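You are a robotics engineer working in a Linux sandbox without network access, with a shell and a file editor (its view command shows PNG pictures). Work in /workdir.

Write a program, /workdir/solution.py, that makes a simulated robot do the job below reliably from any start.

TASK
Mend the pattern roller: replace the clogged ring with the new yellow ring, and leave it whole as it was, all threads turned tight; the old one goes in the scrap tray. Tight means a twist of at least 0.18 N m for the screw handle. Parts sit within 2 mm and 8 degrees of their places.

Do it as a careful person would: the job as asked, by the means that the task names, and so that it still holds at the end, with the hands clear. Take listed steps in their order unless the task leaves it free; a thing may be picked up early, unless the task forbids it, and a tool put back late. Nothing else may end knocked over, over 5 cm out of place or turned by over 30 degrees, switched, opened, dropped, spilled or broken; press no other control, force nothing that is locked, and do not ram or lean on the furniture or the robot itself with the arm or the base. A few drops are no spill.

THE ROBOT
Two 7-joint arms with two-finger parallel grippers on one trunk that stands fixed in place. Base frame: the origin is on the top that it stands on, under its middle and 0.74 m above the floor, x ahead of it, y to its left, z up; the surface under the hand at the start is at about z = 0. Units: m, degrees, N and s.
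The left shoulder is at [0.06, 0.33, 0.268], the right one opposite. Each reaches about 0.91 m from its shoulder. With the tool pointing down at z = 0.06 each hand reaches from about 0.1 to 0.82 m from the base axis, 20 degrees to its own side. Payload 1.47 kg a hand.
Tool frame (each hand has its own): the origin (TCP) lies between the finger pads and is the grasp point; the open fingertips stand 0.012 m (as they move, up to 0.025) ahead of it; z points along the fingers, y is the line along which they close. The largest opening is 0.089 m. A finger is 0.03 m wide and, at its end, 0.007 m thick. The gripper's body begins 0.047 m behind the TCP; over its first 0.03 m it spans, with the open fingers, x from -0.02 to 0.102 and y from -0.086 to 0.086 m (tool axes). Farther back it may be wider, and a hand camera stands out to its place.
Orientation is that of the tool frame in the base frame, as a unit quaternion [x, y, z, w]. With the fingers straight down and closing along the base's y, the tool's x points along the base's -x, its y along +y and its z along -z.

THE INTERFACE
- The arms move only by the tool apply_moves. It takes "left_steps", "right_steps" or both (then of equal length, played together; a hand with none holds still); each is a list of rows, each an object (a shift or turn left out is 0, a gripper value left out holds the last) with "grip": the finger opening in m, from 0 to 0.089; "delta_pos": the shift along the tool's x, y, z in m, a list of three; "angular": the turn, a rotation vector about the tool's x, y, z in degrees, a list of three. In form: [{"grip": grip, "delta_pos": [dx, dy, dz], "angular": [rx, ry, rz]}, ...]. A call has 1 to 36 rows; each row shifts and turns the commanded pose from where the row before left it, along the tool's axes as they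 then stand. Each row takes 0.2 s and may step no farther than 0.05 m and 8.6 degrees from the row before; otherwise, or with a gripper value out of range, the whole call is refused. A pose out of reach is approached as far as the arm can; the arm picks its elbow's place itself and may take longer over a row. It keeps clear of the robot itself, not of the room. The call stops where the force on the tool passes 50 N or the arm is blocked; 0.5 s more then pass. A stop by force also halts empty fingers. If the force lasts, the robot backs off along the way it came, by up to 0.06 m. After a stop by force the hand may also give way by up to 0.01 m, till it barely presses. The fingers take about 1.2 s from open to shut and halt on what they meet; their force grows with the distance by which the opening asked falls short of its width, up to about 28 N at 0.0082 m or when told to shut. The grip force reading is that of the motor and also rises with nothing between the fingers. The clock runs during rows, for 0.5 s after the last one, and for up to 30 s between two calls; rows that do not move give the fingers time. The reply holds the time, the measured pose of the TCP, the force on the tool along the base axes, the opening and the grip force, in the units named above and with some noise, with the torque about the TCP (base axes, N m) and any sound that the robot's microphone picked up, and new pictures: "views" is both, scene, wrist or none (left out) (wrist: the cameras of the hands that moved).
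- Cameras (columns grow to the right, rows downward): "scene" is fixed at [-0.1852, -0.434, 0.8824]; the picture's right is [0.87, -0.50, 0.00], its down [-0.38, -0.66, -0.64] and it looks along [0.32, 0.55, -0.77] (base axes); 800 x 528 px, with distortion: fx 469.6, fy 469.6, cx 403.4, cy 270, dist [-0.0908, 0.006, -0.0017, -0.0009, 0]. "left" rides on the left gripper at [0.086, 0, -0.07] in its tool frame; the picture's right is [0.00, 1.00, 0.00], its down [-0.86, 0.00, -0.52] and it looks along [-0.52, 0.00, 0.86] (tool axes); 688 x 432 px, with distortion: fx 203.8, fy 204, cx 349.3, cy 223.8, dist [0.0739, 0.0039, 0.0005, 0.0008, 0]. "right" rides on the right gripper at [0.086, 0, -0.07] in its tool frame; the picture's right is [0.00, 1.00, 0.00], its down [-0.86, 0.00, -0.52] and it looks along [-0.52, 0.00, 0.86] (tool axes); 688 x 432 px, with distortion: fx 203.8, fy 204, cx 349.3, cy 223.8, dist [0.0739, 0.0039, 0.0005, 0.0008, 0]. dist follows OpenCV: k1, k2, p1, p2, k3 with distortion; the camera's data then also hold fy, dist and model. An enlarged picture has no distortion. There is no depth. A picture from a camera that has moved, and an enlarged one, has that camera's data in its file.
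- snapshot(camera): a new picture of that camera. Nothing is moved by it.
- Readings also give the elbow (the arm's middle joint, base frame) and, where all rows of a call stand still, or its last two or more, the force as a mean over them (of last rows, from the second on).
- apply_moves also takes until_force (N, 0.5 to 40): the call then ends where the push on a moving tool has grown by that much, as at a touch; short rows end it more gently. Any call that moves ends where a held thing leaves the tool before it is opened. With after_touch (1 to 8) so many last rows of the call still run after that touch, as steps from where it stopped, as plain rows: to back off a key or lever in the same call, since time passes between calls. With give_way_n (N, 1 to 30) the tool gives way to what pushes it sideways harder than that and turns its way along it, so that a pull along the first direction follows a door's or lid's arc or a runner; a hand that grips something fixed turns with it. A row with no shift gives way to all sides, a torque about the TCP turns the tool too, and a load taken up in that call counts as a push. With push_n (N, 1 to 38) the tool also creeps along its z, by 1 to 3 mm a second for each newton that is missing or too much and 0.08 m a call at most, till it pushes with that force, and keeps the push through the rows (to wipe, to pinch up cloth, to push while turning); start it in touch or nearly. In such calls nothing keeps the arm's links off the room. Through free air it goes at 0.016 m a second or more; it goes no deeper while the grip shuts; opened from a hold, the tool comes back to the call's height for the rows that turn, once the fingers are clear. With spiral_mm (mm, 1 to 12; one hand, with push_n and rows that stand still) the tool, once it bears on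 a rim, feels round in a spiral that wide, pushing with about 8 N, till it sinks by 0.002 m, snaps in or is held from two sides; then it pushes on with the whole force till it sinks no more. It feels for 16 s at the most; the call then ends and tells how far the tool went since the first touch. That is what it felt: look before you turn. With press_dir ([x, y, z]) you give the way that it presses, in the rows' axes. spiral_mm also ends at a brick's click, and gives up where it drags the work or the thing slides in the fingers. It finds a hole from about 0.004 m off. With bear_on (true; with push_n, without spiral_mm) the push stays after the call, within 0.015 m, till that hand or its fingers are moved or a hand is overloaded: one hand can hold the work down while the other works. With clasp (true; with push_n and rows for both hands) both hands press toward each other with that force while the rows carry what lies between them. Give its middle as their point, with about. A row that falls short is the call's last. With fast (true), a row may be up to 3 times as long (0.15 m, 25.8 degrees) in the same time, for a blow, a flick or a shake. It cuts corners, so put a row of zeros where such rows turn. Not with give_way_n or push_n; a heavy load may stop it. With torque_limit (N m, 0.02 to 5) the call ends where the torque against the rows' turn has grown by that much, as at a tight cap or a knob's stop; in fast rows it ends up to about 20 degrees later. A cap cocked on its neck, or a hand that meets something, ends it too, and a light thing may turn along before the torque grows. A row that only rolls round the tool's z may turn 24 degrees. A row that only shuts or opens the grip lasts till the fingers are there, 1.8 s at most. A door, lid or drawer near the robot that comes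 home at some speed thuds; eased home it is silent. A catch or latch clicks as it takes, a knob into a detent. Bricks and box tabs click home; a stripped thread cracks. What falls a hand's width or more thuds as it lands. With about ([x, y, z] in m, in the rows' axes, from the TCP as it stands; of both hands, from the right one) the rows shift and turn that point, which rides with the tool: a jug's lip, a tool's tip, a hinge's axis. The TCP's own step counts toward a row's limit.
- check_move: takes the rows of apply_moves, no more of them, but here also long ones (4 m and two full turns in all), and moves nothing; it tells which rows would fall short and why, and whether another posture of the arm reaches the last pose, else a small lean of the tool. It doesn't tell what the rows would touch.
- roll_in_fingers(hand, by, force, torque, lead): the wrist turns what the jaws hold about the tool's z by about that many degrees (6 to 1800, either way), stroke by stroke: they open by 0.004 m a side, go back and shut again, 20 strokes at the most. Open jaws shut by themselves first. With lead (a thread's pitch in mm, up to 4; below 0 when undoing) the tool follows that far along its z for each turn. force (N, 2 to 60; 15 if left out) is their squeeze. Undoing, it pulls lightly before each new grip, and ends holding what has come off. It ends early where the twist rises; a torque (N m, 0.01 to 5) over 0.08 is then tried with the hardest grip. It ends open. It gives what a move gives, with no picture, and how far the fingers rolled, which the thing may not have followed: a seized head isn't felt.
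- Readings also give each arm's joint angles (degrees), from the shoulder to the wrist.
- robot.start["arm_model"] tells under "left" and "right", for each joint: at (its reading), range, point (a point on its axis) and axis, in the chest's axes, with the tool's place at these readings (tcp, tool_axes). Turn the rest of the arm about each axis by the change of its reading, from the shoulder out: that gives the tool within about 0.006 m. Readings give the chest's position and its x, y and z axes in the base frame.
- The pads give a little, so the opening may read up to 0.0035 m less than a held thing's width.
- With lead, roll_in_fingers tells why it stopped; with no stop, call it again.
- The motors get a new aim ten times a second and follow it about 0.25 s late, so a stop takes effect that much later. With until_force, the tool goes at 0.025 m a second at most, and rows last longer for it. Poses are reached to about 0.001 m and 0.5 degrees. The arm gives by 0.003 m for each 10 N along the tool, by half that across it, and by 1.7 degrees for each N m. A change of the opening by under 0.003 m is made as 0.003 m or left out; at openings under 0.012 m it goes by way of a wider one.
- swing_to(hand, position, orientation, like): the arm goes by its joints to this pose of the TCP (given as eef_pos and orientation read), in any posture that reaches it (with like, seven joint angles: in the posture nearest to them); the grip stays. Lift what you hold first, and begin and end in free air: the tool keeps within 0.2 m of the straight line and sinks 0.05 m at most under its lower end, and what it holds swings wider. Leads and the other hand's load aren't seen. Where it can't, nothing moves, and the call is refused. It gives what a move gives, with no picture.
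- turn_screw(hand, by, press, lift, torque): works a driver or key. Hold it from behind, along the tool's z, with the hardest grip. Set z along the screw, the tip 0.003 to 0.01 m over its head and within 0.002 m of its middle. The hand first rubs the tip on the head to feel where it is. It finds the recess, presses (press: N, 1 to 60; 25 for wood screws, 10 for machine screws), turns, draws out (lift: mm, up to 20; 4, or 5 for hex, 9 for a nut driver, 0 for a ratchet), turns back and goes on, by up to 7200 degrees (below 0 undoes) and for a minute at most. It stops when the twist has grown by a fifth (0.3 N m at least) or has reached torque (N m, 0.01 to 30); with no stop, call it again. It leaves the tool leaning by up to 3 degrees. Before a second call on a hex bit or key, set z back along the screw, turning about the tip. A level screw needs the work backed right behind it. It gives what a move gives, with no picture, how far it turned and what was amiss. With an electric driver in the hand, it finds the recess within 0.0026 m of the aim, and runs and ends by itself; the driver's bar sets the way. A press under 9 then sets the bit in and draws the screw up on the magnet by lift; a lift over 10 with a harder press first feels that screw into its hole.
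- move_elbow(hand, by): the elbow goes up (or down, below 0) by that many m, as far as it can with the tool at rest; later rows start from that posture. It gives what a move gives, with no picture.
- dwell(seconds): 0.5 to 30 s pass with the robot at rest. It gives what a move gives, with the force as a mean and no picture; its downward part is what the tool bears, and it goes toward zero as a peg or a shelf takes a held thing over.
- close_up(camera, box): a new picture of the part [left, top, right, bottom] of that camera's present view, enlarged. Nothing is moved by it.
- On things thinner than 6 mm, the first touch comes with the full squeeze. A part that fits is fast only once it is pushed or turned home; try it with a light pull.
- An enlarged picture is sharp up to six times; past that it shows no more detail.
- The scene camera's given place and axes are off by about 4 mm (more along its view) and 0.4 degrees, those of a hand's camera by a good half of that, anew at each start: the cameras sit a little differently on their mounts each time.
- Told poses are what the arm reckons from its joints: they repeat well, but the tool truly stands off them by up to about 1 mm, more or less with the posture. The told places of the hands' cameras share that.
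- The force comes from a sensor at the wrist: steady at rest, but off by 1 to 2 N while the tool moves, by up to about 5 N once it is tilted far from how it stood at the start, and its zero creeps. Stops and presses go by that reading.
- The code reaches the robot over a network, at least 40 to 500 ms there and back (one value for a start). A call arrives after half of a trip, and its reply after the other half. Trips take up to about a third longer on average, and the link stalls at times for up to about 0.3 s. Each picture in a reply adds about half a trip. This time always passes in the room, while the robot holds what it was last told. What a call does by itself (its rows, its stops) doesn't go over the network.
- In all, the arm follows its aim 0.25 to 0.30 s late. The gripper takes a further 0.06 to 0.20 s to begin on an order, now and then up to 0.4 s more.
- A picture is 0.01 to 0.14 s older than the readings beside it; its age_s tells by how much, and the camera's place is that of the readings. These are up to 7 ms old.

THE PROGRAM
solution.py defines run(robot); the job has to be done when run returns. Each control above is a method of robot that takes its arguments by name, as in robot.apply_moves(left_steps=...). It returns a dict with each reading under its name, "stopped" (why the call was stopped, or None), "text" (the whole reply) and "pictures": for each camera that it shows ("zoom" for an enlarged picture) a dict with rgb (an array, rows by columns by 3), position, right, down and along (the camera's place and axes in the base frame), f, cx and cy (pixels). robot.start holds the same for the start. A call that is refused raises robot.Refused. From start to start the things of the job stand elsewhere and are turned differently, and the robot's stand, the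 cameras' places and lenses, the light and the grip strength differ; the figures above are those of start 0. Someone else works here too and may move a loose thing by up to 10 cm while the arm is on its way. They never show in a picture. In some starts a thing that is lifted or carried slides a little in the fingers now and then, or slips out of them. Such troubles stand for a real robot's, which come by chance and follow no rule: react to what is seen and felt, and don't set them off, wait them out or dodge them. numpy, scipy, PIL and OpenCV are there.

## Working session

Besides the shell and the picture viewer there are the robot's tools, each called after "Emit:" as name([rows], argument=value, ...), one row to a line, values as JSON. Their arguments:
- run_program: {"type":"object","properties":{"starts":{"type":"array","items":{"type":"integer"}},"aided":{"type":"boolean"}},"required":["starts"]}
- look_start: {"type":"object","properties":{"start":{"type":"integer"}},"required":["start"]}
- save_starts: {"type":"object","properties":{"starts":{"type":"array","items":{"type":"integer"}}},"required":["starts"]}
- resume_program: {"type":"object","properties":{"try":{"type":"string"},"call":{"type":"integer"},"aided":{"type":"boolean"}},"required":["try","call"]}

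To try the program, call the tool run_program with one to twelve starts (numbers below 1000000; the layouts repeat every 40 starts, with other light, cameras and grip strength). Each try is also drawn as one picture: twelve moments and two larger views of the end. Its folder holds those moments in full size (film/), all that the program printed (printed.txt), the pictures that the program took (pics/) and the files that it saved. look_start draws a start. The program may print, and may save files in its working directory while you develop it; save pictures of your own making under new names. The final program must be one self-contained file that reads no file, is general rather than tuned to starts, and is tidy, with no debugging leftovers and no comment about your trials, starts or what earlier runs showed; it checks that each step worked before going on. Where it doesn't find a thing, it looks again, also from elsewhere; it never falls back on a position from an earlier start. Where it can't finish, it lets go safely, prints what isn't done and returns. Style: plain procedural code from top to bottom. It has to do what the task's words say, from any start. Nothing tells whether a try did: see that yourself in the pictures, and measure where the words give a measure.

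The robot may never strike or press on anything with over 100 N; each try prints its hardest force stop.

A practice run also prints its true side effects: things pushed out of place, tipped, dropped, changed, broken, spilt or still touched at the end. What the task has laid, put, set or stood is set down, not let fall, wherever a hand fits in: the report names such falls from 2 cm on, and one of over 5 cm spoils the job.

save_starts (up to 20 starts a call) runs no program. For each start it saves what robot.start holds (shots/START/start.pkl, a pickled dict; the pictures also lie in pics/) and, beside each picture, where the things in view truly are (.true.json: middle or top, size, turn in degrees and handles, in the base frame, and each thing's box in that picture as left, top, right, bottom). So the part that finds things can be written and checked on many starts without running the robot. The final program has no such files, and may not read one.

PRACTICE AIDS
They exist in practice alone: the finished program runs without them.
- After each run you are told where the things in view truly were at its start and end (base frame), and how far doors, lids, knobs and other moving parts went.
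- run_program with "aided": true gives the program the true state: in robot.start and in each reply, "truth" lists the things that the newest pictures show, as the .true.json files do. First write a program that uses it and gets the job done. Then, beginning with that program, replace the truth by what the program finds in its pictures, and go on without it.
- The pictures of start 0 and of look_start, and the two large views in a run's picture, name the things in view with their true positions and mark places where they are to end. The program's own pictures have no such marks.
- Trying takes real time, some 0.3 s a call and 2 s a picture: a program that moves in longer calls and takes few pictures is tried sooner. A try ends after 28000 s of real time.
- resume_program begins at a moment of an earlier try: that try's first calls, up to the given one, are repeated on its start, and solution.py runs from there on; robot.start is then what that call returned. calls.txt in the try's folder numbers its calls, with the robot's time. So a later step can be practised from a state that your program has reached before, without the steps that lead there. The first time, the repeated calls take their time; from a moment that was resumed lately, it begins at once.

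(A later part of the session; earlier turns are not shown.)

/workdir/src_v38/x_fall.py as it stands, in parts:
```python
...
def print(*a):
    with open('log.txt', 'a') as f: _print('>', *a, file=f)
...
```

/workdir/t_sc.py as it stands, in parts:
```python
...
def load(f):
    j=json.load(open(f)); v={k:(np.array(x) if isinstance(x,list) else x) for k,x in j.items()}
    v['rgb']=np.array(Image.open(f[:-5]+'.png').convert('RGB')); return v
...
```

Emit:
run_program(starts=[76,77,78,79,80,81,82,83,84,85,86,87])

```text
start 76: the program ran to its end; ended at 799 s after 504 calls; force stops 0; side effects: none; picture: runs/046_start76/film.png
truly, at the start (base frame, m): green ring middle [0.18, 0.14, 0.071], turned -90.0 degrees; yellow ring middle [0.282, -0.027, 0.009], turned -12.0 degrees; blue ring middle [0.18, 0.14, 0.125], turned -90.0 degrees; red ring middle [0.18, 0.14, 0.152], turned -90.0 degrees; screw handle middle [0.18, 0.14, 0.188], turned -90.0 degrees; clogged ring middle [0.18, 0.14, 0.098], turned -90.0 degrees; scrap top [0.13, -0.16, 0.004], turned -90.0 degrees; pattern roller leaflet middle [0.471, 0.061, 0.133], turned -80.0 degrees; roller spindle middle [0.18, 0.14, 0.091], turned -90.0 degrees
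truly, at the end (base frame, m): green ring middle [0.18, 0.14, 0.071], turned -93.0 degrees; yellow ring middle [0.18, 0.141, 0.098], turned -11.0 degrees; blue ring middle [0.179, 0.14, 0.125], turned -92.0 degrees; red ring middle [0.179, 0.14, 0.152], turned -83.0 degrees; screw handle middle [0.18, 0.14, 0.188], turned 6.0 degrees; clogged ring middle [0.13, -0.16, 0.013], turned -33.0 degrees; scrap top [0.13, -0.16, 0.004], turned -90.0 degrees; roller spindle middle [0.18, 0.14, 0.091], turned -93.0 degrees; oblong tile middle [0.2, 0.77, 0.006], turned -55.0 degrees; pattern roller leaflet middle [0.471, 0.061, 0.133], turned -80.0 degrees; arched tile middle [0.2, 0.7, 0.006], turned -110.0 degrees; jumbo hangtag middle [0.175, 0.92, 0.017], turned -90.0 degrees; triangular tile middle [0.202, 0.631, 0.006], turned -70.0 degrees; scrap tray middle [0.13, -0.16, 0.011], turned -90.0 degrees
The handle took 6.2 turns and a twist of 0.37 N m.
The roller is mended: the yellow ring is in, the handle is tight, the clogged ring is in the tray.

start 77: the program ran to its end; ended at 861 s after 537 calls; force stops 0; side effects: none; picture: runs/046_start77/film.png
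truly, at the start (base frame, m): green ring middle [0.13, 0.14, 0.071], turned -90.0 degrees; spacer middle [0.13, 0.14, 0.084], turned -90.0 degrees; yellow ring middle [0.204, 0.006, 0.009], turned 167.0 degrees; spacer middle [0.13, 0.14, 0.111], turned -90.0 degrees; blue ring middle [0.13, 0.14, 0.125], turned -90.0 degrees; spacer middle [0.13, 0.14, 0.138], turned -90.0 degrees; red ring middle [0.13, 0.14, 0.152], turned -90.0 degrees; screw handle middle [0.13, 0.14, 0.188], turned -90.0 degrees; clogged ring middle [0.13, 0.14, 0.098], turned -90.0 degrees; scrap top [0.08, -0.16, 0.004], turned -90.0 degrees; pattern roller leaflet middle [0.43, 0.131, 0.133], turned -91.0 degrees; triangular tile middle [0.152, 0.631, 0.006], turned -70.0 degrees
truly, at the end (base frame, m): green ring middle [0.13, 0.14, 0.071], turned -92.0 degrees; spacer middle [0.13, 0.14, 0.084], turned -93.0 degrees; yellow ring middle [0.131, 0.14, 0.098], turned 117.0 degrees; spacer middle [0.13, 0.14, 0.111], turned -93.0 degrees; blue ring middle [0.13, 0.14, 0.125], turned -92.0 degrees; spacer middle [0.13, 0.141, 0.138], turned -94.0 degrees; red ring middle [0.13, 0.141, 0.152], turned -79.0 degrees; screw handle middle [0.13, 0.14, 0.188], turned 10.0 degrees; clogged ring middle [0.079, -0.164, 0.013], turned -18.0 degrees; scrap top [0.08, -0.16, 0.004], turned -90.0 degrees; roller spindle middle [0.13, 0.14, 0.091], turned -93.0 degrees; pattern roller leaflet middle [0.43, 0.131, 0.133], turned -91.0 degrees; oblong tile middle [0.15, 0.77, 0.006], turned -55.0 degrees; round tile middle [0.07, 0.77, 0.006], turned -90.0 degrees; arched tile middle [0.15, 0.7, 0.006], turned -110.0 degrees; jumbo hangtag middle [0.125, 0.92, 0.017], turned -90.0 degrees
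Looking again: the fingers did not close on the yellow ring
The handle took 6.1 turns and a twist of 0.33 N m.
The roller is mended: the yellow ring is in, the handle is tight, the clogged ring is in the tray.

start 78: the program ran to its end; ended at 817 s after 488 calls; force stops 0; side effects: none; picture: runs/046_start78/film.png
truly, at the start (base frame, m): green ring middle [0.13, 0.14, 0.071], turned -90.0 degrees; spacer middle [0.13, 0.14, 0.084], turned -90.0 degrees; yellow ring middle [0.197, 0.222, 0.009], turned 68.0 degrees; spacer middle [0.13, 0.14, 0.111], turned -90.0 degrees; blue ring middle [0.13, 0.14, 0.125], turned -90.0 degrees; spacer middle [0.13, 0.14, 0.138], turned -90.0 degrees; red ring middle [0.13, 0.14, 0.152], turned -90.0 degrees; screw handle middle [0.13, 0.14, 0.188], turned -90.0 degrees; clogged ring middle [0.13, 0.14, 0.098], turned -90.0 degrees; scrap top [0.08, -0.16, 0.004], turned -90.0 degrees; pattern roller leaflet middle [0.383, 0.064, 0.133], turned -92.0 degrees; roller spindle middle [0.13, 0.14, 0.091], turned -90.0 degrees
truly, at the end (base frame, m): green ring middle [0.13, 0.14, 0.071], turned -93.0 degrees; spacer middle [0.13, 0.14, 0.084], turned -93.0 degrees; yellow ring middle [0.13, 0.14, 0.098], turned 136.0 degrees; spacer middle [0.131, 0.14, 0.111], turned -93.0 degrees; blue ring middle [0.13, 0.14, 0.125], turned -93.0 degrees; spacer middle [0.13, 0.14, 0.138], turned -94.0 degrees; red ring middle [0.13, 0.14, 0.152], turned -95.0 degrees; screw handle middle [0.13, 0.14, 0.188], turned 31.0 degrees; clogged ring middle [0.077, -0.161, 0.013], turned -17.0 degrees; scrap top [0.08, -0.16, 0.004], turned -90.0 degrees; roller spindle middle [0.13, 0.14, 0.091], turned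 -93.0 degrees; pattern roller leaflet middle [0.383, 0.064, 0.133], turned -92.0 degrees; oblong tile middle [0.15, 0.77, 0.006], turned -55.0 degrees; round tile middle [0.07, 0.77, 0.006], turned -90.0 degrees; arched tile middle [0.15, 0.7, 0.006], turned -110.0 degrees; jumbo hangtag middle [0.125, 0.92, 0.017], turned -90.0 degrees
The handle took 6.1 turns and a twist of 0.41 N m.
The roller is mended: the yellow ring is in, the handle is tight, the clogged ring is in the tray.

start 79: the program ran to its end; ended at 867 s after 499 calls; force stops 0; side effects: none; picture: runs/046_start79/film.png
truly, at the start (base frame, m): green ring middle [0.13, 0.09, 0.071], turned -90.0 degrees; spacer middle [0.13, 0.09, 0.084], turned -90.0 degrees; yellow ring middle [0.093, -0.03, 0.009], turned -41.0 degrees; blue ring middle [0.13, 0.09, 0.125], turned -90.0 degrees; red ring middle [0.13, 0.09, 0.152], turned -90.0 degrees; screw handle middle [0.13, 0.09, 0.188], turned -90.0 degrees; clogged ring middle [0.13, 0.09, 0.098], turned -90.0 degrees; scrap top [0.155, -0.164, 0.004], turned 140.0 degrees; pattern roller leaflet middle [0.391, 0.187, 0.133], turned -76.0 degrees; green page middle [0.17, -0.485, 0.018], turned -90.0 degrees; roller spindle middle [0.13, 0.09, 0.091], turned -90.0 degrees; scrap tray middle [0.155, -0.164, 0.011], turned 140.0 degrees; blue page middle [0.17, -0.575, 0.018], turned -90.0 degrees
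truly, at the end (base frame, m): green ring middle [0.13, 0.09, 0.071], turned -93.0 degrees; yellow ring middle [0.13, 0.09, 0.098], turned -71.0 degrees; blue ring middle [0.13, 0.09, 0.125], turned -92.0 degrees; red ring middle [0.13, 0.09, 0.152], turned -94.0 degrees; screw handle middle [0.13, 0.09, 0.188], turned 8.0 degrees; clogged ring middle [0.153, -0.164, 0.013], turned -32.0 degrees; scrap top [0.155, -0.164, 0.004], turned 140.0 degrees; roller spindle middle [0.13, 0.09, 0.091], turned -93.0 degrees; pattern roller leaflet middle [0.391, 0.187, 0.133], turned -76.0 degrees; jumbo hangtag middle [0.125, 0.87, 0.017], turned -90.0 degrees; oblong tile middle [0.15, 0.72, 0.006], turned -55.0 degrees; round tile middle [0.07, 0.72, 0.006], turned -90.0 degrees; arched tile middle [0.15, 0.65, 0.006], turned -110.0 degrees; hangtag leaflet middle [0.439, 0.87, 0.133], turned -90.0 degrees; scrap tray middle [0.155, -0.164, 0.011], turned 140.0 degrees; triangular tile middle [0.152, 0.581, 0.006], turned -70.0 degrees
The handle took 6.2 turns and a twist of 0.33 N m.
The roller is mended: the yellow ring is in, the handle is tight, the clogged ring is in the tray.

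start 80: the program ran to its end; ended at 857 s after 533 calls; force stops 0; side effects: none; picture: runs/046_start80/film.png
truly, at the start (base frame, m): green ring middle [0.13, 0.14, 0.071], turned -90.0 degrees; yellow ring middle [0.201, -0.027, 0.009], turned -165.0 degrees; blue ring middle [0.13, 0.14, 0.125], turned -90.0 degrees; red ring middle [0.13, 0.14, 0.152], turned -90.0 degrees; screw handle middle [0.13, 0.14, 0.188], turned -90.0 degrees; clogged ring middle [0.13, 0.14, 0.098], turned -90.0 degrees; pattern roller leaflet middle [0.396, 0.269, 0.133], turned -71.0 degrees
truly, at the end (base frame, m): green ring middle [0.13, 0.14, 0.071], turned -93.0 degrees; yellow ring middle [0.13, 0.14, 0.098], turned 166.0 degrees; blue ring middle [0.129, 0.14, 0.125], turned -83.0 degrees; red ring middle [0.13, 0.14, 0.152], turned -94.0 degrees; screw handle middle [0.13, 0.14, 0.188], turned 6.0 degrees; clogged ring middle [0.074, -0.159, 0.013], turned -18.0 degrees; scrap top [0.08, -0.16, 0.004], turned -90.0 degrees; pattern roller leaflet middle [0.396, 0.269, 0.133], turned -71.0 degrees; round tile middle [0.07, 0.77, 0.006], turned -90.0 degrees; jumbo hangtag middle [0.125, 0.92, 0.017], turned -90.0 degrees; square tile middle [0.07, 0.7, 0.006], turned -65.0 degrees; triangular tile middle [0.152, 0.631, 0.006], turned -70.0 degrees; scrap tray middle [0.08, -0.16, 0.011], turned -90.0 degrees; hangtag leaflet middle [0.439, 0.92, 0.133], turned -90.0 degrees
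Looking again: the blue ring is no longer where it was
The handle took 6.2 turns and a twist of 0.33 N m.
The roller is mended: the yellow ring is in, the handle is tight, the clogged ring is in the tray.

start 81: the program ran to its end; ended at 971 s after 508 calls; force stops 0; side effects: none; picture: runs/046_start81/film.png
truly, at the start (base frame, m): green ring middle [0.13, 0.14, 0.071], turned -90.0 degrees; spacer middle [0.13, 0.14, 0.084], turned -90.0 degrees; yellow ring middle [0.232, 0.086, 0.009], turned 98.0 degrees; spacer middle [0.13, 0.14, 0.111], turned -90.0 degrees; blue ring middle [0.13, 0.14, 0.125], turned -90.0 degrees; spacer middle [0.13, 0.14, 0.138], turned -90.0 degrees; red ring middle [0.13, 0.14, 0.152], turned -90.0 degrees; screw handle middle [0.13, 0.14, 0.188], turned -90.0 degrees; clogged ring middle [0.13, 0.14, 0.098], turned -90.0 degrees; scrap top [0.08, -0.16, 0.004], turned -90.0 degrees; pattern roller leaflet middle [0.415, 0.185, 0.133], turned -102.0 degrees; roller spindle middle [0.13, 0.14, 0.091], turned -90.0 degrees; triangular tile middle [0.152, 0.631, 0.006], turned -70.0 degrees
truly, at the end (base frame, m): green ring middle [0.13, 0.14, 0.071], turned -93.0 degrees; spacer middle [0.13, 0.14, 0.084], turned -93.0 degrees; yellow ring middle [0.13, 0.141, 0.098], turned 129.0 degrees; spacer middle [0.129, 0.14, 0.111], turned -89.0 degrees; blue ring middle [0.13, 0.14, 0.125], turned -92.0 degrees; spacer middle [0.129, 0.14, 0.138], turned -91.0 degrees; red ring middle [0.129, 0.14, 0.152], turned -87.0 degrees; screw handle middle [0.13, 0.14, 0.188], turned 6.0 degrees; clogged ring middle [0.077, -0.161, 0.013], turned -16.0 degrees; scrap top [0.08, -0.16, 0.004], turned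 -90.0 degrees; roller spindle middle [0.13, 0.14, 0.091], turned -93.0 degrees; pattern roller leaflet middle [0.415, 0.185, 0.133], turned -102.0 degrees; oblong tile middle [0.15, 0.77, 0.006], turned -55.0 degrees; round tile middle [0.07, 0.77, 0.006], turned -90.0 degrees; arched tile middle [0.15, 0.7, 0.006], turned -110.0 degrees; jumbo hangtag middle [0.125, 0.92, 0.017], turned -90.0 degrees
The handle took 6.2 turns and a twist of 0.34 N m.
The roller is mended: the yellow ring is in, the handle is tight, the clogged ring is in the tray.

start 82: the program ran to its end; ended at 896 s after 525 calls; force stops 0; side effects: none; picture: runs/046_start82/film.png
truly, at the start (base frame, m): green ring middle [0.18, 0.04, 0.071], turned -90.0 degrees; yellow ring middle [0.249, 0.124, 0.009], turned -46.0 degrees; blue ring middle [0.18, 0.04, 0.125], turned -90.0 degrees; red ring middle [0.18, 0.04, 0.152], turned -90.0 degrees; screw handle middle [0.18, 0.04, 0.188], turned -90.0 degrees; clogged ring middle [0.18, 0.04, 0.098], turned -90.0 degrees; scrap top [0.271, -0.12, 0.004], turned 113.0 degrees; pattern roller leaflet middle [0.49, -0.043, 0.133], turned -93.0 degrees; scrap tray middle [0.271, -0.12, 0.011], turned 113.0 degrees
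truly, at the end (base frame, m): green ring middle [0.18, 0.04, 0.071], turned -93.0 degrees; yellow ring middle [0.18, 0.04, 0.098], turned 11.0 degrees; blue ring middle [0.18, 0.04, 0.125], turned -93.0 degrees; red ring middle [0.18, 0.04, 0.152], turned -106.0 degrees; screw handle middle [0.18, 0.04, 0.188], turned 24.0 degrees; clogged ring middle [0.268, -0.12, 0.013], turned -78.0 degrees; scrap top [0.271, -0.12, 0.004], turned 113.0 degrees; jumbo hangtag middle [0.175, 0.82, 0.017], turned -90.0 degrees; round tile middle [0.12, 0.67, 0.006], turned -90.0 degrees; oblong tile middle [0.2, 0.67, 0.006], turned -55.0 degrees; scrap tray middle [0.271, -0.12, 0.011], turned 113.0 degrees; square tile middle [0.12, 0.6, 0.006], turned -65.0 degrees; pattern roller leaflet middle [0.49, -0.043, 0.133], turned -93.0 degrees; arched tile middle [0.2, 0.6, 0.006], turned -110.0 degrees
Looking again: the fingers did not close on the red ring
The handle took 6.1 turns and a twist of 0.35 N m.
The roller is mended: the yellow ring is in, the handle is tight, the clogged ring is in the tray.

start 83: the program ran to its end; ended at 986 s after 611 calls; force stops 0; side effects: none; picture: runs/046_start83/film.png
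truly, at the start (base frame, m): green ring middle [0.08, 0.09, 0.071], turned -90.0 degrees; yellow ring middle [0.149, -0.03, 0.009], turned -128.0 degrees; blue ring middle [0.08, 0.09, 0.125], turned -90.0 degrees; red ring middle [0.08, 0.09, 0.152], turned -90.0 degrees; screw handle middle [0.08, 0.09, 0.188], turned -90.0 degrees; clogged ring middle [0.08, 0.09, 0.098], turned -90.0 degrees; scrap top [0.081, -0.144, 0.004], turned 99.0 degrees; pattern roller leaflet middle [0.321, 0.026, 0.133], turned -83.0 degrees
truly, at the end (base frame, m): green ring middle [0.08, 0.09, 0.071], turned -89.0 degrees; yellow ring middle [0.08, 0.09, 0.098], turned -136.0 degrees; spacer middle [0.385, -0.239, 0.005], turned -49.0 degrees; blue ring middle [0.184, -0.129, 0.009], turned -117.0 degrees; spacer middle [0.201, -0.064, 0.005], turned -58.0 degrees; red ring middle [0.176, 0.049, 0.009], turned -27.0 degrees; screw handle middle [0.152, 0.183, 0.027], turned 60.0 degrees; clogged ring middle [0.079, -0.142, 0.013], turned -35.0 degrees; scrap top [0.081, -0.144, 0.004], turned 99.0 degrees; pattern roller leaflet middle [0.321, 0.026, 0.133], turned -83.0 degrees; back cover middle [0.08, -0.8, 0.045], turned -90.0 degrees; journal leaflet middle [0.389, -0.8, 0.133], turned -90.0 degrees; roller spindle middle [0.08, 0.09, 0.091], turned -89.0 degrees; yellow page middle [0.12, -0.665, 0.018], turned -90.0 degrees; blue page middle [0.12, -0.575, 0.018], turned -90.0 degrees; spacer strip middle [-0.045, -0.675, 0.017], turned -90.0 degrees
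Looking again: the arm did not get through (None)
Looking again: the fingers did not close on the lower spacer
Looking again: the lower spacer sits askew in the fingers
Looking again: neither hand can get at the lower spacer
Looking again: neither hand can get at the lower spacer
Looking again: neither hand can get at the lower spacer
Looking again: neither hand can get at the lower spacer
Looking again: neither hand can get at the lower spacer
Looking again: neither hand can get at the lower spacer
Looking again: neither hand can get at the lower spacer
Stopped: the lower spacer could not be brought to the spindle
Not done: lower spacer to the spindle
Not done: blue ring to the spindle
Not done: upper spacer to the spindle
Not done: red ring to the spindle
Not done: handle to the spindle

start 84: the program ran to its end; ended at 889 s after 507 calls; force stops 0; side effects: none; picture: runs/046_start84/film.png
truly, at the start (base frame, m): green ring middle [0.18, 0.14, 0.071], turned -90.0 degrees; yellow ring middle [0.245, 0.065, 0.009], turned 161.0 degrees; blue ring middle [0.18, 0.14, 0.125], turned -90.0 degrees; spacer middle [0.18, 0.14, 0.138], turned -90.0 degrees; red ring middle [0.18, 0.14, 0.152], turned -90.0 degrees; screw handle middle [0.18, 0.14, 0.188], turned -90.0 degrees; clogged ring middle [0.18, 0.14, 0.098], turned -90.0 degrees; scrap top [0.249, -0.068, 0.004], turned -75.0 degrees; pattern roller leaflet middle [0.467, 0.192, 0.133], turned -81.0 degrees; roller spindle middle [0.18, 0.14, 0.091], turned -90.0 degrees; scrap tray middle [0.249, -0.068, 0.011], turned -75.0 degrees; triangular tile middle [0.202, 0.631, 0.006], turned -70.0 degrees
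truly, at the end (base frame, m): green ring middle [0.18, 0.14, 0.071], turned -93.0 degrees; yellow ring middle [0.18, 0.14, 0.098], turned 148.0 degrees; blue ring middle [0.18, 0.14, 0.125], turned -94.0 degrees; spacer middle [0.18, 0.141, 0.138], turned -93.0 degrees; red ring middle [0.18, 0.14, 0.152], turned -95.0 degrees; screw handle middle [0.18, 0.14, 0.188], turned 6.0 degrees; clogged ring middle [0.248, -0.067, 0.013], turned -79.0 degrees; scrap top [0.249, -0.068, 0.004], turned -75.0 degrees; roller spindle middle [0.18, 0.14, 0.091], turned -93.0 degrees; scrap tray middle [0.249, -0.068, 0.011], turned -75.0 degrees; round tile middle [0.12, 0.77, 0.006], turned -90.0 degrees; pattern roller leaflet middle [0.467, 0.192, 0.133], turned -81.0 degrees; oblong tile middle [0.2, 0.77, 0.006], turned -55.0 degrees; square tile middle [0.12, 0.7, 0.006], turned -65.0 degrees; arched tile middle [0.2, 0.7, 0.006], turned -110.0 degrees; jumbo hangtag middle [0.175, 0.92, 0.017], turned -90.0 degrees
The handle took 6.2 turns and a twist of 0.37 N m.
The roller is mended: the yellow ring is in, the handle is tight, the clogged ring is in the tray.

start 85: the program ran to its end; ended at 1082 s after 545 calls; force stops 0; side effects: none; picture: runs/046_start85/film.png
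truly, at the start (base frame, m): green ring middle [0.07, -0.14, 0.071], turned 90.0 degrees; spacer middle [0.07, -0.14, 0.084], turned 90.0 degrees; yellow ring middle [0.15, -0.034, 0.009], turned -21.0 degrees; spacer middle [0.07, -0.14, 0.111], turned 90.0 degrees; blue ring middle [0.07, -0.14, 0.125], turned 90.0 degrees; spacer middle [0.07, -0.14, 0.138], turned 90.0 degrees; red ring middle [0.07, -0.14, 0.152], turned 90.0 degrees; screw handle middle [0.07, -0.14, 0.188], turned 90.0 degrees; clogged ring middle [0.07, -0.14, 0.098], turned 90.0 degrees; scrap top [0.12, 0.16, 0.004], turned 90.0 degrees
truly, at the end (base frame, m): green ring middle [0.07, -0.14, 0.071], turned 88.0 degrees; spacer middle [0.07, -0.14, 0.084], turned 87.0 degrees; yellow ring middle [0.07, -0.14, 0.098], turned 0.0 degrees; spacer middle [0.07, -0.14, 0.111], turned 88.0 degrees; blue ring middle [0.07, -0.14, 0.125], turned 87.0 degrees; spacer middle [0.07, -0.141, 0.138], turned 87.0 degrees; red ring middle [0.07, -0.14, 0.152], turned 86.0 degrees; screw handle middle [0.07, -0.14, 0.188], turned 67.0 degrees; clogged ring middle [0.12, 0.155, 0.013], turned 36.0 degrees; scrap top [0.12, 0.16, 0.004], turned 90.0 degrees; roller spindle middle [0.07, -0.14, 0.091], turned 87.0 degrees; round tile middle [0.13, -0.77, 0.006], turned 90.0 degrees; oblong tile middle [0.05, -0.77, 0.006], turned 125.0 degrees; square tile middle [0.13, -0.7, 0.006], turned 115.0 degrees; jumbo hangtag middle [0.075, -0.92, 0.017], turned 90.0 degrees; arched tile middle [0.05, -0.7, 0.006], turned 70.0 degrees
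Looking again: the fingers did not close on the upper spacer
The handle took 6.2 turns and a twist of 0.38 N m.
The roller is mended: the yellow ring is in, the handle is tight, the clogged ring is in the tray.

start 86: the program ran to its end; ended at 797 s after 516 calls; force stops 0; side effects: none; picture: runs/046_start86/film.png
truly, at the start (base frame, m): green ring middle [0.13, 0.14, 0.071], turned -90.0 degrees; spacer middle [0.13, 0.14, 0.084], turned -90.0 degrees; yellow ring middle [0.015, 0.148, 0.009], turned 92.0 degrees; spacer middle [0.13, 0.14, 0.111], turned -90.0 degrees; blue ring middle [0.13, 0.14, 0.125], turned -90.0 degrees; spacer middle [0.13, 0.14, 0.138], turned -90.0 degrees; red ring middle [0.13, 0.14, 0.152], turned -90.0 degrees; screw handle middle [0.13, 0.14, 0.188], turned -90.0 degrees; clogged ring middle [0.13, 0.14, 0.098], turned -90.0 degrees; scrap top [0.08, -0.16, 0.004], turned -90.0 degrees; pattern roller leaflet middle [0.428, 0.185, 0.133], turned -84.0 degrees; triangular tile middle [0.152, 0.631, 0.006], turned -70.0 degrees
truly, at the end (base frame, m): green ring middle [0.13, 0.14, 0.071], turned -93.0 degrees; spacer middle [0.13, 0.14, 0.084], turned -93.0 degrees; yellow ring middle [0.13, 0.14, 0.098], turned 98.0 degrees; spacer middle [0.13, 0.14, 0.111], turned -93.0 degrees; blue ring middle [0.13, 0.141, 0.125], turned -93.0 degrees; spacer middle [0.13, 0.14, 0.138], turned -93.0 degrees; red ring middle [0.13, 0.14, 0.152], turned -93.0 degrees; screw handle middle [0.13, 0.14, 0.188], turned 35.0 degrees; clogged ring middle [0.081, -0.162, 0.013], turned -17.0 degrees; scrap top [0.08, -0.16, 0.004], turned -90.0 degrees; pattern roller leaflet middle [0.428, 0.185, 0.133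], turned -84.0 degrees; oblong tile middle [0.15, 0.77, 0.006], turned -55.0 degrees; round tile middle [0.07, 0.77, 0.006], turned -90.0 degrees; arched tile middle [0.15, 0.7, 0.006], turned -110.0 degrees; jumbo hangtag middle [0.125, 0.92, 0.017], turned -90.0 degrees; square tile middle [0.07, 0.7, 0.006], turned -65.0 degrees
The handle took 6.1 turns and a twist of 0.35 N m.
The roller is mended: the yellow ring is in, the handle is tight, the clogged ring is in the tray.

start 87: the program ran to its end; ended at 853 s after 485 calls; force stops 0; side effects: none; picture: runs/046_start87/film.png
truly, at the start (base frame, m): green ring middle [0.13, 0.14, 0.071], turned -90.0 degrees; spacer middle [0.13, 0.14, 0.084], turned -90.0 degrees; yellow ring middle [0.184, -0.102, 0.009], turned -138.0 degrees; spacer middle [0.13, 0.14, 0.111], turned -90.0 degrees; blue ring middle [0.13, 0.14, 0.125], turned -90.0 degrees; spacer middle [0.13, 0.14, 0.138], turned -90.0 degrees; red ring middle [0.13, 0.14, 0.152], turned -90.0 degrees; screw handle middle [0.13, 0.14, 0.188], turned -90.0 degrees; clogged ring middle [0.13, 0.14, 0.098], turned -90.0 degrees; scrap top [0.08, -0.16, 0.004], turned -90.0 degrees; pattern roller leaflet middle [0.424, 0.135, 0.133], turned -83.0 degrees
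truly, at the end (base frame, m): green ring middle [0.13, 0.14, 0.071], turned -93.0 degrees; spacer middle [0.13, 0.14, 0.084], turned -93.0 degrees; yellow ring middle [0.13, 0.14, 0.098], turned -166.0 degrees; spacer middle [0.13, 0.141, 0.111], turned -94.0 degrees; blue ring middle [0.13, 0.141, 0.125], turned -94.0 degrees; spacer middle [0.13, 0.14, 0.138], turned -95.0 degrees; red ring middle [0.13, 0.141, 0.152], turned -90.0 degrees; screw handle middle [0.13, 0.14, 0.188], turned 37.0 degrees; clogged ring middle [0.08, -0.154, 0.013], turned -19.0 degrees; scrap top [0.08, -0.16, 0.004], turned -90.0 degrees; pattern roller leaflet middle [0.424, 0.135, 0.133], turned -83.0 degrees; oblong tile middle [0.15, 0.77, 0.006], turned -55.0 degrees; round tile middle [0.07, 0.77, 0.006], turned -90.0 degrees; arched tile middle [0.15, 0.7, 0.006], turned -110.0 degrees; jumbo hangtag middle [0.125, 0.92, 0.017], turned -90.0 degrees; square tile middle [0.07, 0.7, 0.006], turned -65.0 degrees
The handle took 6.1 turns and a twist of 0.35 N m.
The roller is mended: the yellow ring is in, the handle is tight, the clogged ring is in the tray.
```

View /workdir/runs/046_start83/film.png

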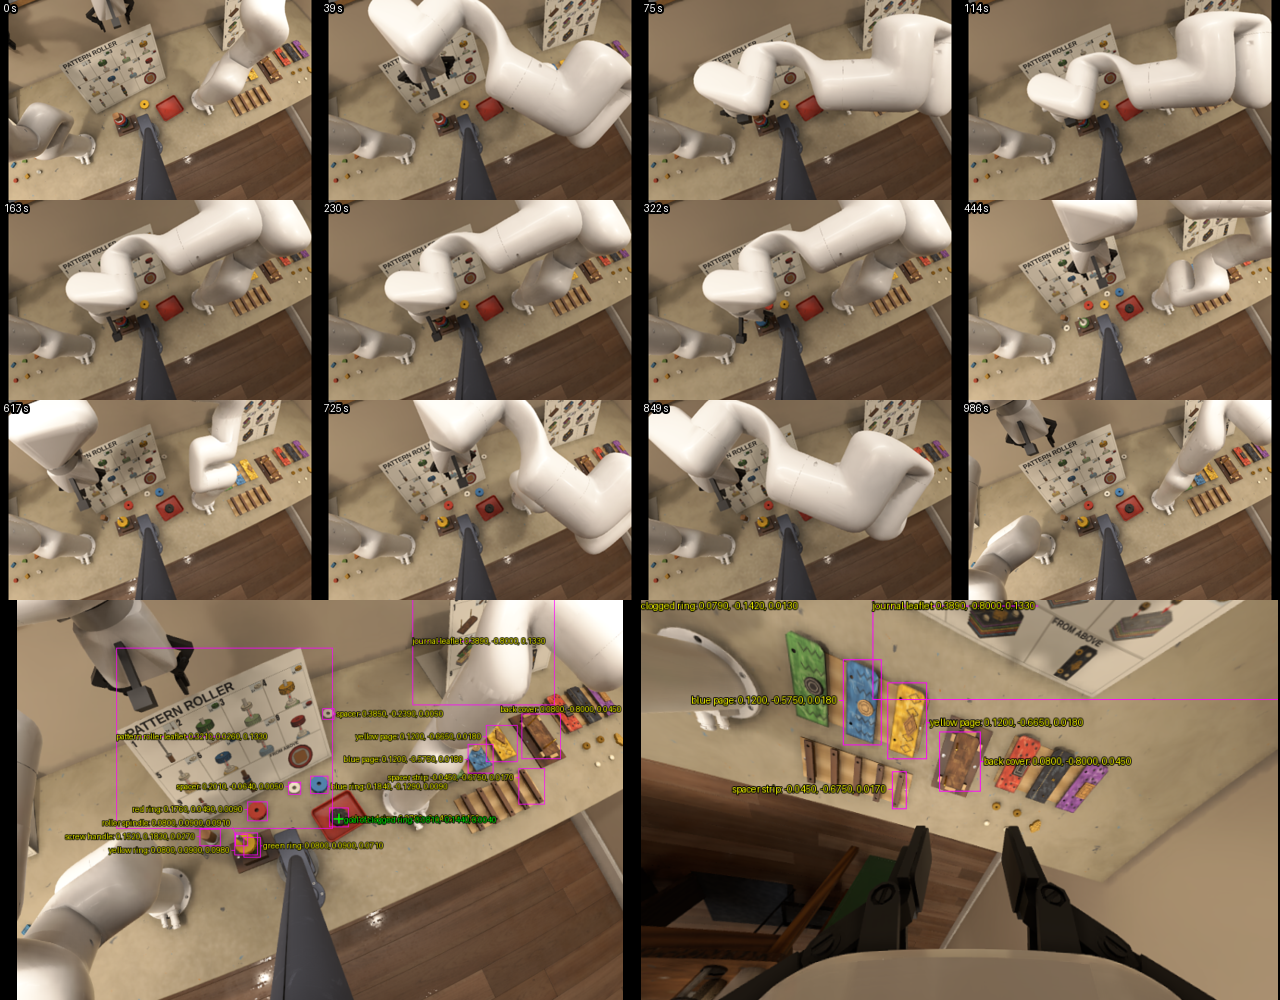

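```bash
cd /workdir; python3 - <<'EOF'
from PIL import Image, ImageDraw
import json,glob
fs=sorted(glob.glob('runs/046_start83/pics/*.png'))
for f in fs:
    j=json.load(open(f[:-4]+'.json')); print(f.split('/')[-1][:-4],[round(v,3) for v in j['position']],end='; ')
EOF
```

```text
000_left [0.383, 0.426, 0.404]; 000_right [0.304, -0.033, 0.402]; 000_scene [-0.111, -0.02, 0.779]; 017_right [0.078, -0.121, 0.399]; 022_right [0.077, -0.04, 0.399]; 026_right [0.077, 0.04, 0.399]; 031_right [0.077, 0.12, 0.399]; 036_zoom [-0.007, 0.114, 0.324]; 041_zoom [0.033, 0.074, 0.323]; 046_zoom [0.088, 0.201, 0.324]; 051_zoom [0.12, 0.064, 0.324]; 056_zoom [0.163, 0.074, 0.324]; 157_zoom [0.077, 0.226, 0.185]; 167_zoom [0.006, 0.132, 0.293]; 180_zoom [0.101, 0.006, 0.167]; 190_zoom [0.005, 0.131, 0.294]; 201_zoom [0.114, -0.064, 0.169]; 211_zoom [0.003, 0.132, 0.293]; 224_zoom [0.14, -0.054, 0.17]; 234_zoom [0.004, 0.133, 0.293]; 247_zoom [0.03, 0.234, 0.168]; 256_zoom [0.077, 0.104, 0.332]; 268_right [0.065, -0.134, 0.217]; 271_zoom [0.065, -0.134, 0.217]; 286_right [0.078, -0.118, 0.401]; 291_right [0.077, -0.039, 0.401]; 295_right [0.077, 0.041, 0.4]; 299_right [0.077, 0.121, 0.401]; 304_zoom [0.141, -0.014, 0.2]; 317_zoom [0.079, 0.103, 0.333]; 327_zoom [0.077, 0.105, 0.332]; 332_zoom [0.027, 0.236, 0.157]; 347_right [0.08, -0.12, 0.401]; 351_right [0.079, -0.04, 0.401]; 355_right [0.08, 0.04, 0.401]; 359_right [0.079, 0.12, 0.402]; 369_zoom [0.025, 0.226, 0.201]; 424_zoom [0.09, 0.089, 0.333]; 439_zoom [0.39, -0.228, 0.211]; 450_right [0.078, -0.12, 0.4]; 454_right [0.078, -0.04, 0.4]; 458_right [0.078, 0.04, 0.4]; 463_right [0.078, 0.12, 0.401]; 483_right [0.08, -0.121, 0.402]; 487_right [0.08, -0.041, 0.402]; 491_right [0.08, 0.04, 0.402]; 495_right [0.081, 0.12, 0.403]; 515_right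 [0.078, -0.12, 0.401]; 519_right [0.078, -0.04, 0.401]; 524_right [0.078, 0.04, 0.401]; 528_right [0.078, 0.12, 0.401]; 548_right [0.076, -0.121, 0.403]; 552_right [0.076, -0.041, 0.402]; 556_right [0.076, 0.039, 0.403]; 560_right [0.075, 0.119, 0.403]; 580_right [0.078, -0.12, 0.4]; 584_right [0.077, -0.04, 0.4]; 588_right [0.078, 0.04, 0.4]; 592_right [0.077, 0.12, 0.401]; 612_right [0.079, -0.12, 0.401]; 617_right [0.078, -0.04, 0.402]; 621_right [0.079, 0.041, 0.402]; 625_right [0.079, 0.12, 0.402]; 646_right [0.076, -0.12, 0.403]; 650_right [0.075, -0.04, 0.403]; 654_right [0.075, 0.04, 0.403]; 658_right [0.074, 0.12, 0.403]; 
```

```bash
cd /workdir; python3 -c "
from PIL import Image
fs=['332_zoom','369_zoom','424_zoom','439_zoom','450_right','458_right']
im=Image.new('RGB',(688*2,432*3))
for i,f in enumerate(fs):
    im.paste(Image.open('runs/046_start83/pics/'+f+'.png').resize((688,432)),((i%2)*688,(i//2)*432))
im.save('/tmp/m.png')
"; cat src/c_find.py; cat t_sc.py | head -30; grep -n "" runs/046_start83/calls.txt | sed -n 262,400p | cut -d: -f2 | awk '{printf "%s:%s:%s ", $1,$2,substr($4,1,5)}'
```

```text
# ---------------------------------------------------------------- finding things from above

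def tints(view):
    """Each pixel's red and blue against its green, and its brightness, all as logs."""
    if 'tints' not in view:
        r, g, b = np.moveaxis(np.log(cv2.GaussianBlur(view['rgb'].astype(np.float32), (0, 0), 0.7) + 8), -1, 0)
        view['tints'] = np.dstack([r - g, b - g, (r + g + b) / 3])
    return view['tints']


def table_tint(views):
    """The tint of the table, which fills most of the space between the arms."""
    middle = GRID[(abs(GRID[..., 0] - 0.14) < 0.08) & (abs(GRID[..., 1]) < 0.25)]
    return np.median(np.vstack([sample(tints(view), project(view, middle)) for view in views]), axis=0)


def paint(view, colour):
    """How much each pixel shows this colour, from 0 to 1."""
    a, b, light = np.moveaxis(tints(view) - view['table'], -1, 0)
    margins = {'red': [a - 0.45, b + 0.45], 'blue': [-a - 0.25, b - 0.2], 'green': [-a - 0.17, -b - 0.22],
               'yellow': [-b - 0.5, 0.4 - a, a + 0.12], 'wood': [a - 0.11, 0.5 - a, -b - 0.04, b + 0.55, light + 1.5],
               'grey': [(-light - 0.45) / 2, 0.14 - abs(a), b - 0.02, 0.3 - b],
               'white': [2 * (b - 0.05), 0.15 - abs(a), light + 0.5], 'table': [0.12 - abs(a), 0.16 - abs(b), light + 1.0]}
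    return np.clip(0.5 + np.min(margins[colour], axis=0) / 0.1, 0, 1).astype(np.float32)


def plan(view, image, z):
    """An image of the view laid out on the grid, at this height."""
    return sample(image, project(view, GRID + z * UP))


def patch_mean(image, patch):
    return cv2.filter2D(image, -1, (patch / patch.sum()).astype(np.float32), borderType=cv2.BORDER_CONSTANT)


def offsets(reach):
    """The x and y of the grid's cells round a middle one."""
    steps = np.arange(-round(reach / CELL), round(reach / CELL) + 1) * CELL
    return np.meshgrid(steps, steps, indexing='ij')


def band_mean(image, inner, outer):
    radius = np.hypot(*offsets(outer))
    return patch_mean(image, (radius >= inner) & (radius <= outer))


def agreed(scores):
    """What the best two of the views give."""
    return np.sort(scores, axis=0)[-2:].mean(0)


def peak(score):
    cell = np.unravel_index(np.argmax(score), score.shape)
    return float(score[cell]), GRID[cell].copy()


def facing_side(view, colour, z, radius):
    """For each cell, how much an upright round thing there shows this colour on its near side."""
    toward = (view['position'] - GRID) * [1, 1, 0]
    toward *= radius / np.maximum(np.linalg.norm(toward, axis=-1, keepdims=True), 1e-6)
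    image = paint(view, colour)
    sides = [GRID + toward @ turned(UP, angle) + z * UP for angle in (-65, -30, 0, 30, 65)]
    return np.mean([sample(image, project(view, side)) for side in sides], axis=0)


def find_roller(views):
    """The axis of the stack of green, blue and red rings under a wooden handle, or None."""
    levels = (('green', 0.069, 0.023), ('blue', 0.123, 0.023), ('red', 0.152, 0.023),
              ('wood', 0.178, 0.011), ('wood', 0.207, 0.011))
    shown = np.mean([[facing_side(view, *level) for level in levels] for view in views], axis=0)
    score, axis = peak(band_mean(np.prod(shown + 0.05, axis=0) ** 0.2, 0, 0.005))
    return axis if score > 0.35 else None


def find_tray(views):
    """The x, y and yaw of the red scrap tray, or None."""
    red = np.median([plan(view, paint(view, 'red'), 0.021) for view in views], axis=0).astype(np.float32)
    x, y = offsets(0.09)
    trials = []
    for yaw in range(0, 180, 4):
        c, s, _ = bearing(yaw)
        beyond = np.maximum(abs(c * x + s * y) - 0.06, abs(c * y - s * x) - 0.05)
        score, middle = peak(patch_mean(red, beyond < 0) - patch_mean(red, (beyond > 0) & (beyond < 0.012)))
        trials.append((score, *middle[:2], yaw))
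    return max(trials)[1:] if max(trials)[0] > 0.6 else None


def likeness(view, name, fallen):
    """For each cell of the grid, how much it looks as if the part stood there, or lay there on its side."""
    part = PARTS[name]
    image = paint(view, part['colour'])
    if fallen:
        level = plan(view, image, part['radius'] + 0.004)
        return band_mean(level, 0, 0.008) - 2 * band_mean(level, 0.038, 0.05)
    if part['form'] == 'handle':
        levels = [plan(view, image, z) for z in (0.012, 0.032, 0.052)]
        return np.mean([band_mean(level, 0, 0.01) - band_mean(level, 0.02, 0.03) for level in levels], axis=0)
    top = plan(view, image, part['height'])
    face = band_mean(top, 0.008, part['radius'] - 0.003)
    return face - band_mean(top, part['radius'] + 0.004, part['radius'] + 0.014)


def rays(view, pixels):
    lens = np.array([[view['f'], 0, view['cx']], [0, view['fy'], view['cy']], [0, 0, 1]])
    x, y = cv2.undistortPoints(np.array(pixels, float)[:, None], lens, np.array(view['dist'], float))[:, 0].T
    out = np.outer(x, view['right']) + np.outer(y, view['down']) + view['along']
    return out / np.linalg.norm(out, axis=1, keepdims=True)


def point_cloud(views):
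    """The places of marks that two neighbouring views both show."""
    sift = cv2.SIFT_create(contrastThreshold=0.015)
    marks = [sift.detectAndCompute(cv2.cvtColor(view['rgb'], cv2.COLOR_RGB2GRAY), None) for view in views]
    cloud = [np.zeros((0, 3))]
    for one, other, (keys, codes), (other_keys, other_codes) in zip(views, views[1:], marks, marks[1:]):
        matches = cv2.BFMatcher().knnMatch(codes, other_codes, k=2) if min(len(keys), len(other_keys)) > 1 else []
        pairs = [best for best, second in matches if best.distance < 0.8 * second.distance]
        if not pairs:
            continue
        a = rays(one, [keys[pair.queryIdx].pt for pair in pairs])
        b = rays(other, [other_keys[pair.trainIdx].pt for pair in pairs])
        baseline, normal = other['position'] - one['position'], np.cross(a, b)
        size = np.maximum(np.linalg.norm(normal, axis=1), 1e-6)
        distance = (np.cross(baseline, b) * normal).sum(1) / size ** 2
        good = (abs(normal @ baseline) / size < 0.003) & (distance > 0.1) & (distance < 0.9)
        cloud.append(one['position'] + (a * distance[:, None])[good])
    return np.vstack(cloud)


def find_leaflets(views, axis):
    """The leaning leaflets, each as the x, y and yaw of its foot's middle and half of its width."""
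    points = point_cloud(views)
    on_roller = np.linalg.norm((points - axis)[:, :2], axis=1) < 0.06
    points = points[(points[:, 2] > 0.025) & (points[:, 2] < 0.28) & ~on_roller]
    leaflets = []
    while len(points):
        trials = []
        for yaw in range(-45, 46):
            depth, side = points @ bearing(yaw) - points[:, 2] * np.tan(LEAFLET_LEAN), points @ bearing(yaw + 90)
            together = (abs(depth - depth[:, None]) < 0.007) & (abs(side - side[:, None]) < 0.23)
            on = together[together.sum(1).argmax()]
            trials.append((on.sum() - depth[on].std(), yaw, depth, side, on))
        _, yaw, depth, side, on = max(trials, key=lambda trial: trial[0])
        if on.sum() < 15:
            break
        low, high = np.percentile(side[on], [1, 99])
        foot = np.median(depth[on]) * bearing(yaw) + (low + high) / 2 * bearing(yaw + 90)
        if np.ptp(points[on, 2]) > 0.07 and high - low > 0.08:
            leaflets.append((*foot[:2], yaw, (high - low) / 2 + np.clip(0.41 - (high - low), 0.02, 0.06)))
        points = points[~on & ((abs(depth - np.median(depth[on])) > 0.03) | (abs(side - (low + high) / 2) > 0.24))]
    return leaflets
import sys,glob,json,re
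import numpy as np
from PIL import Image
src=open('/workdir/solution.py').read().replace("return axis if score > 0.35 else None","return score, axis").replace("return max(trials)[1:] if max(trials)[0] > 0.6 else None","return max(trials)")
exec(src)
np.set_printoptions(precision=3,suppress=True,linewidth=200)
def load(f):
    j=json.load(open(f)); v={k:(np.array(x) if isinstance(x,list) else x) for k,x in j.items()}
    v['rgb']=np.array(Image.open(f[:-5]+'.png').convert('RGB')); return v
def views_of(d,n=4):
    fs=[f for f in sorted(glob.glob(d+'/pics/*_right.json')) if '/000_' not in f][:n]
    vs=[load(f) for f in fs]; t=table_tint(vs)
    for v in vs: v['table']=t
    return vs
LV=(('green', 0.069, 0.023), ('blue', 0.123, 0.023), ('red', 0.152, 0.023),('wood', 0.178, 0.011), ('wood', 0.207, 0.011))
if __name__=='__main__':
  for d in sorted(sum([glob.glob(a) for a in sys.argv[1:]],[])):
    vs=views_of(d); sc,ax=find_roller(vs); tr=find_tray(vs); sy,ye=peak(agreed([likeness(v,'yellow ring',False) for v in vs]))
    c=np.unravel_index(np.argmin(np.linalg.norm(GRID-ax,axis=-1)),GRID.shape[:2])
    lv=np.array([np.mean([facing_side(v,*l)[c] for v in vs]) for l in LV])
    print(d[5:],'roller',round(sc,2),ax[:2],lv.round(2),'tray',round(tr[0],2),'Y',round(sy,2),'tint',vs[0]['table'])
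262:462.9:close 263:464.5:apply 264:465.9:apply 265:467.2:apply 266:468.5:apply 267:471.2:apply 268:473.1:apply 269:475.0:apply 270:475.2:check 271:478.3:apply 272:479.6:apply 273:480.8:apply 274:481.0:close 275:482.8:apply 276:484.1:apply 277:485.5:apply 278:486.8:apply 279:492.2:apply 280:493.9:apply 281:495.9:apply 282:497.0:apply 283:497.2:close 284:499.0:apply 285:499.3:check 286:503.4:apply 287:504.5:apply 288:504.7:close 289:506.3:apply 290:507.7:apply 291:509.0:apply 292:510.3:apply 293:513.0:apply 294:515.2:apply 295:517.3:apply 296:518.6:apply 297:521.3:apply 298:521.5:check 299:521.7:check 300:526.6:apply 301:527.7:apply 302:527.9:snaps 303:528.2:check 304:530.3:apply 305:531.4:apply 306:531.6:snaps 307:531.9:check 308:534.0:apply 309:535.1:apply 310:535.3:snaps 311:535.5:check 312:537.6:apply 313:538.7:apply 314:538.9:snaps 315:542.1:apply 316:542.4:check 317:542.6:check 318:542.8:check 319:543.0:check 320:543.1:check 321:551.3:apply 322:552.4:apply 323:552.6:close 324:554.2:apply 325:555.5:apply 326:558.2:apply 327:560.1:apply 328:562.1:apply 329:562.3:check 330:562.5:check 331:562.7:check 332:562.8:check 333:563.0:check 334:563.2:check 335:563.4:check 336:563.5:check 337:563.7:check 338:563.9:check 339:564.0:check 340:564.3:check 341:564.5:check 342:564.7:check 343:564.8:check 344:565.0:check 345:565.2:check 346:565.4:check 347:565.5:check 348:565.7:check 349:565.9:check 350:566.1:check 351:566.3:check 352:566.4:check 353:566.6:check 354:566.8:check 355:567.0:check 356:567.1:check 357:567.3:check 358:567.5:check 359:567.7:check 360:567.9:check 361:568.1:check 362:568.2:check 363:568.4:check 364:568.8:check 365:569.0:check 366:569.2:check 367:569.4:check 368:569.6:check 369:569.8:check 370:570.0:check 371:570.3:check 372:570.5:check 373:570.7:check 374:570.9:check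 375:574.7:apply 376:576.0:apply 377:577.2:apply 378:577.3:close 379:578.1:check 380:578.3:check 381:578.5:check 382:578.6:check 383:578.8:check 384:579.0:check 385:579.2:check 386:579.4:check 387:579.5:check 388:579.8:check 389:585.5:apply 390:587.0:apply 391:588.1:apply 392:588.2:close 393:589.9:apply 394:592.4:apply 395:594.1:apply 396:595.4:apply 397:596.7:apply 398:599.4:apply 399:599.6:check 400:599.8:check 
```

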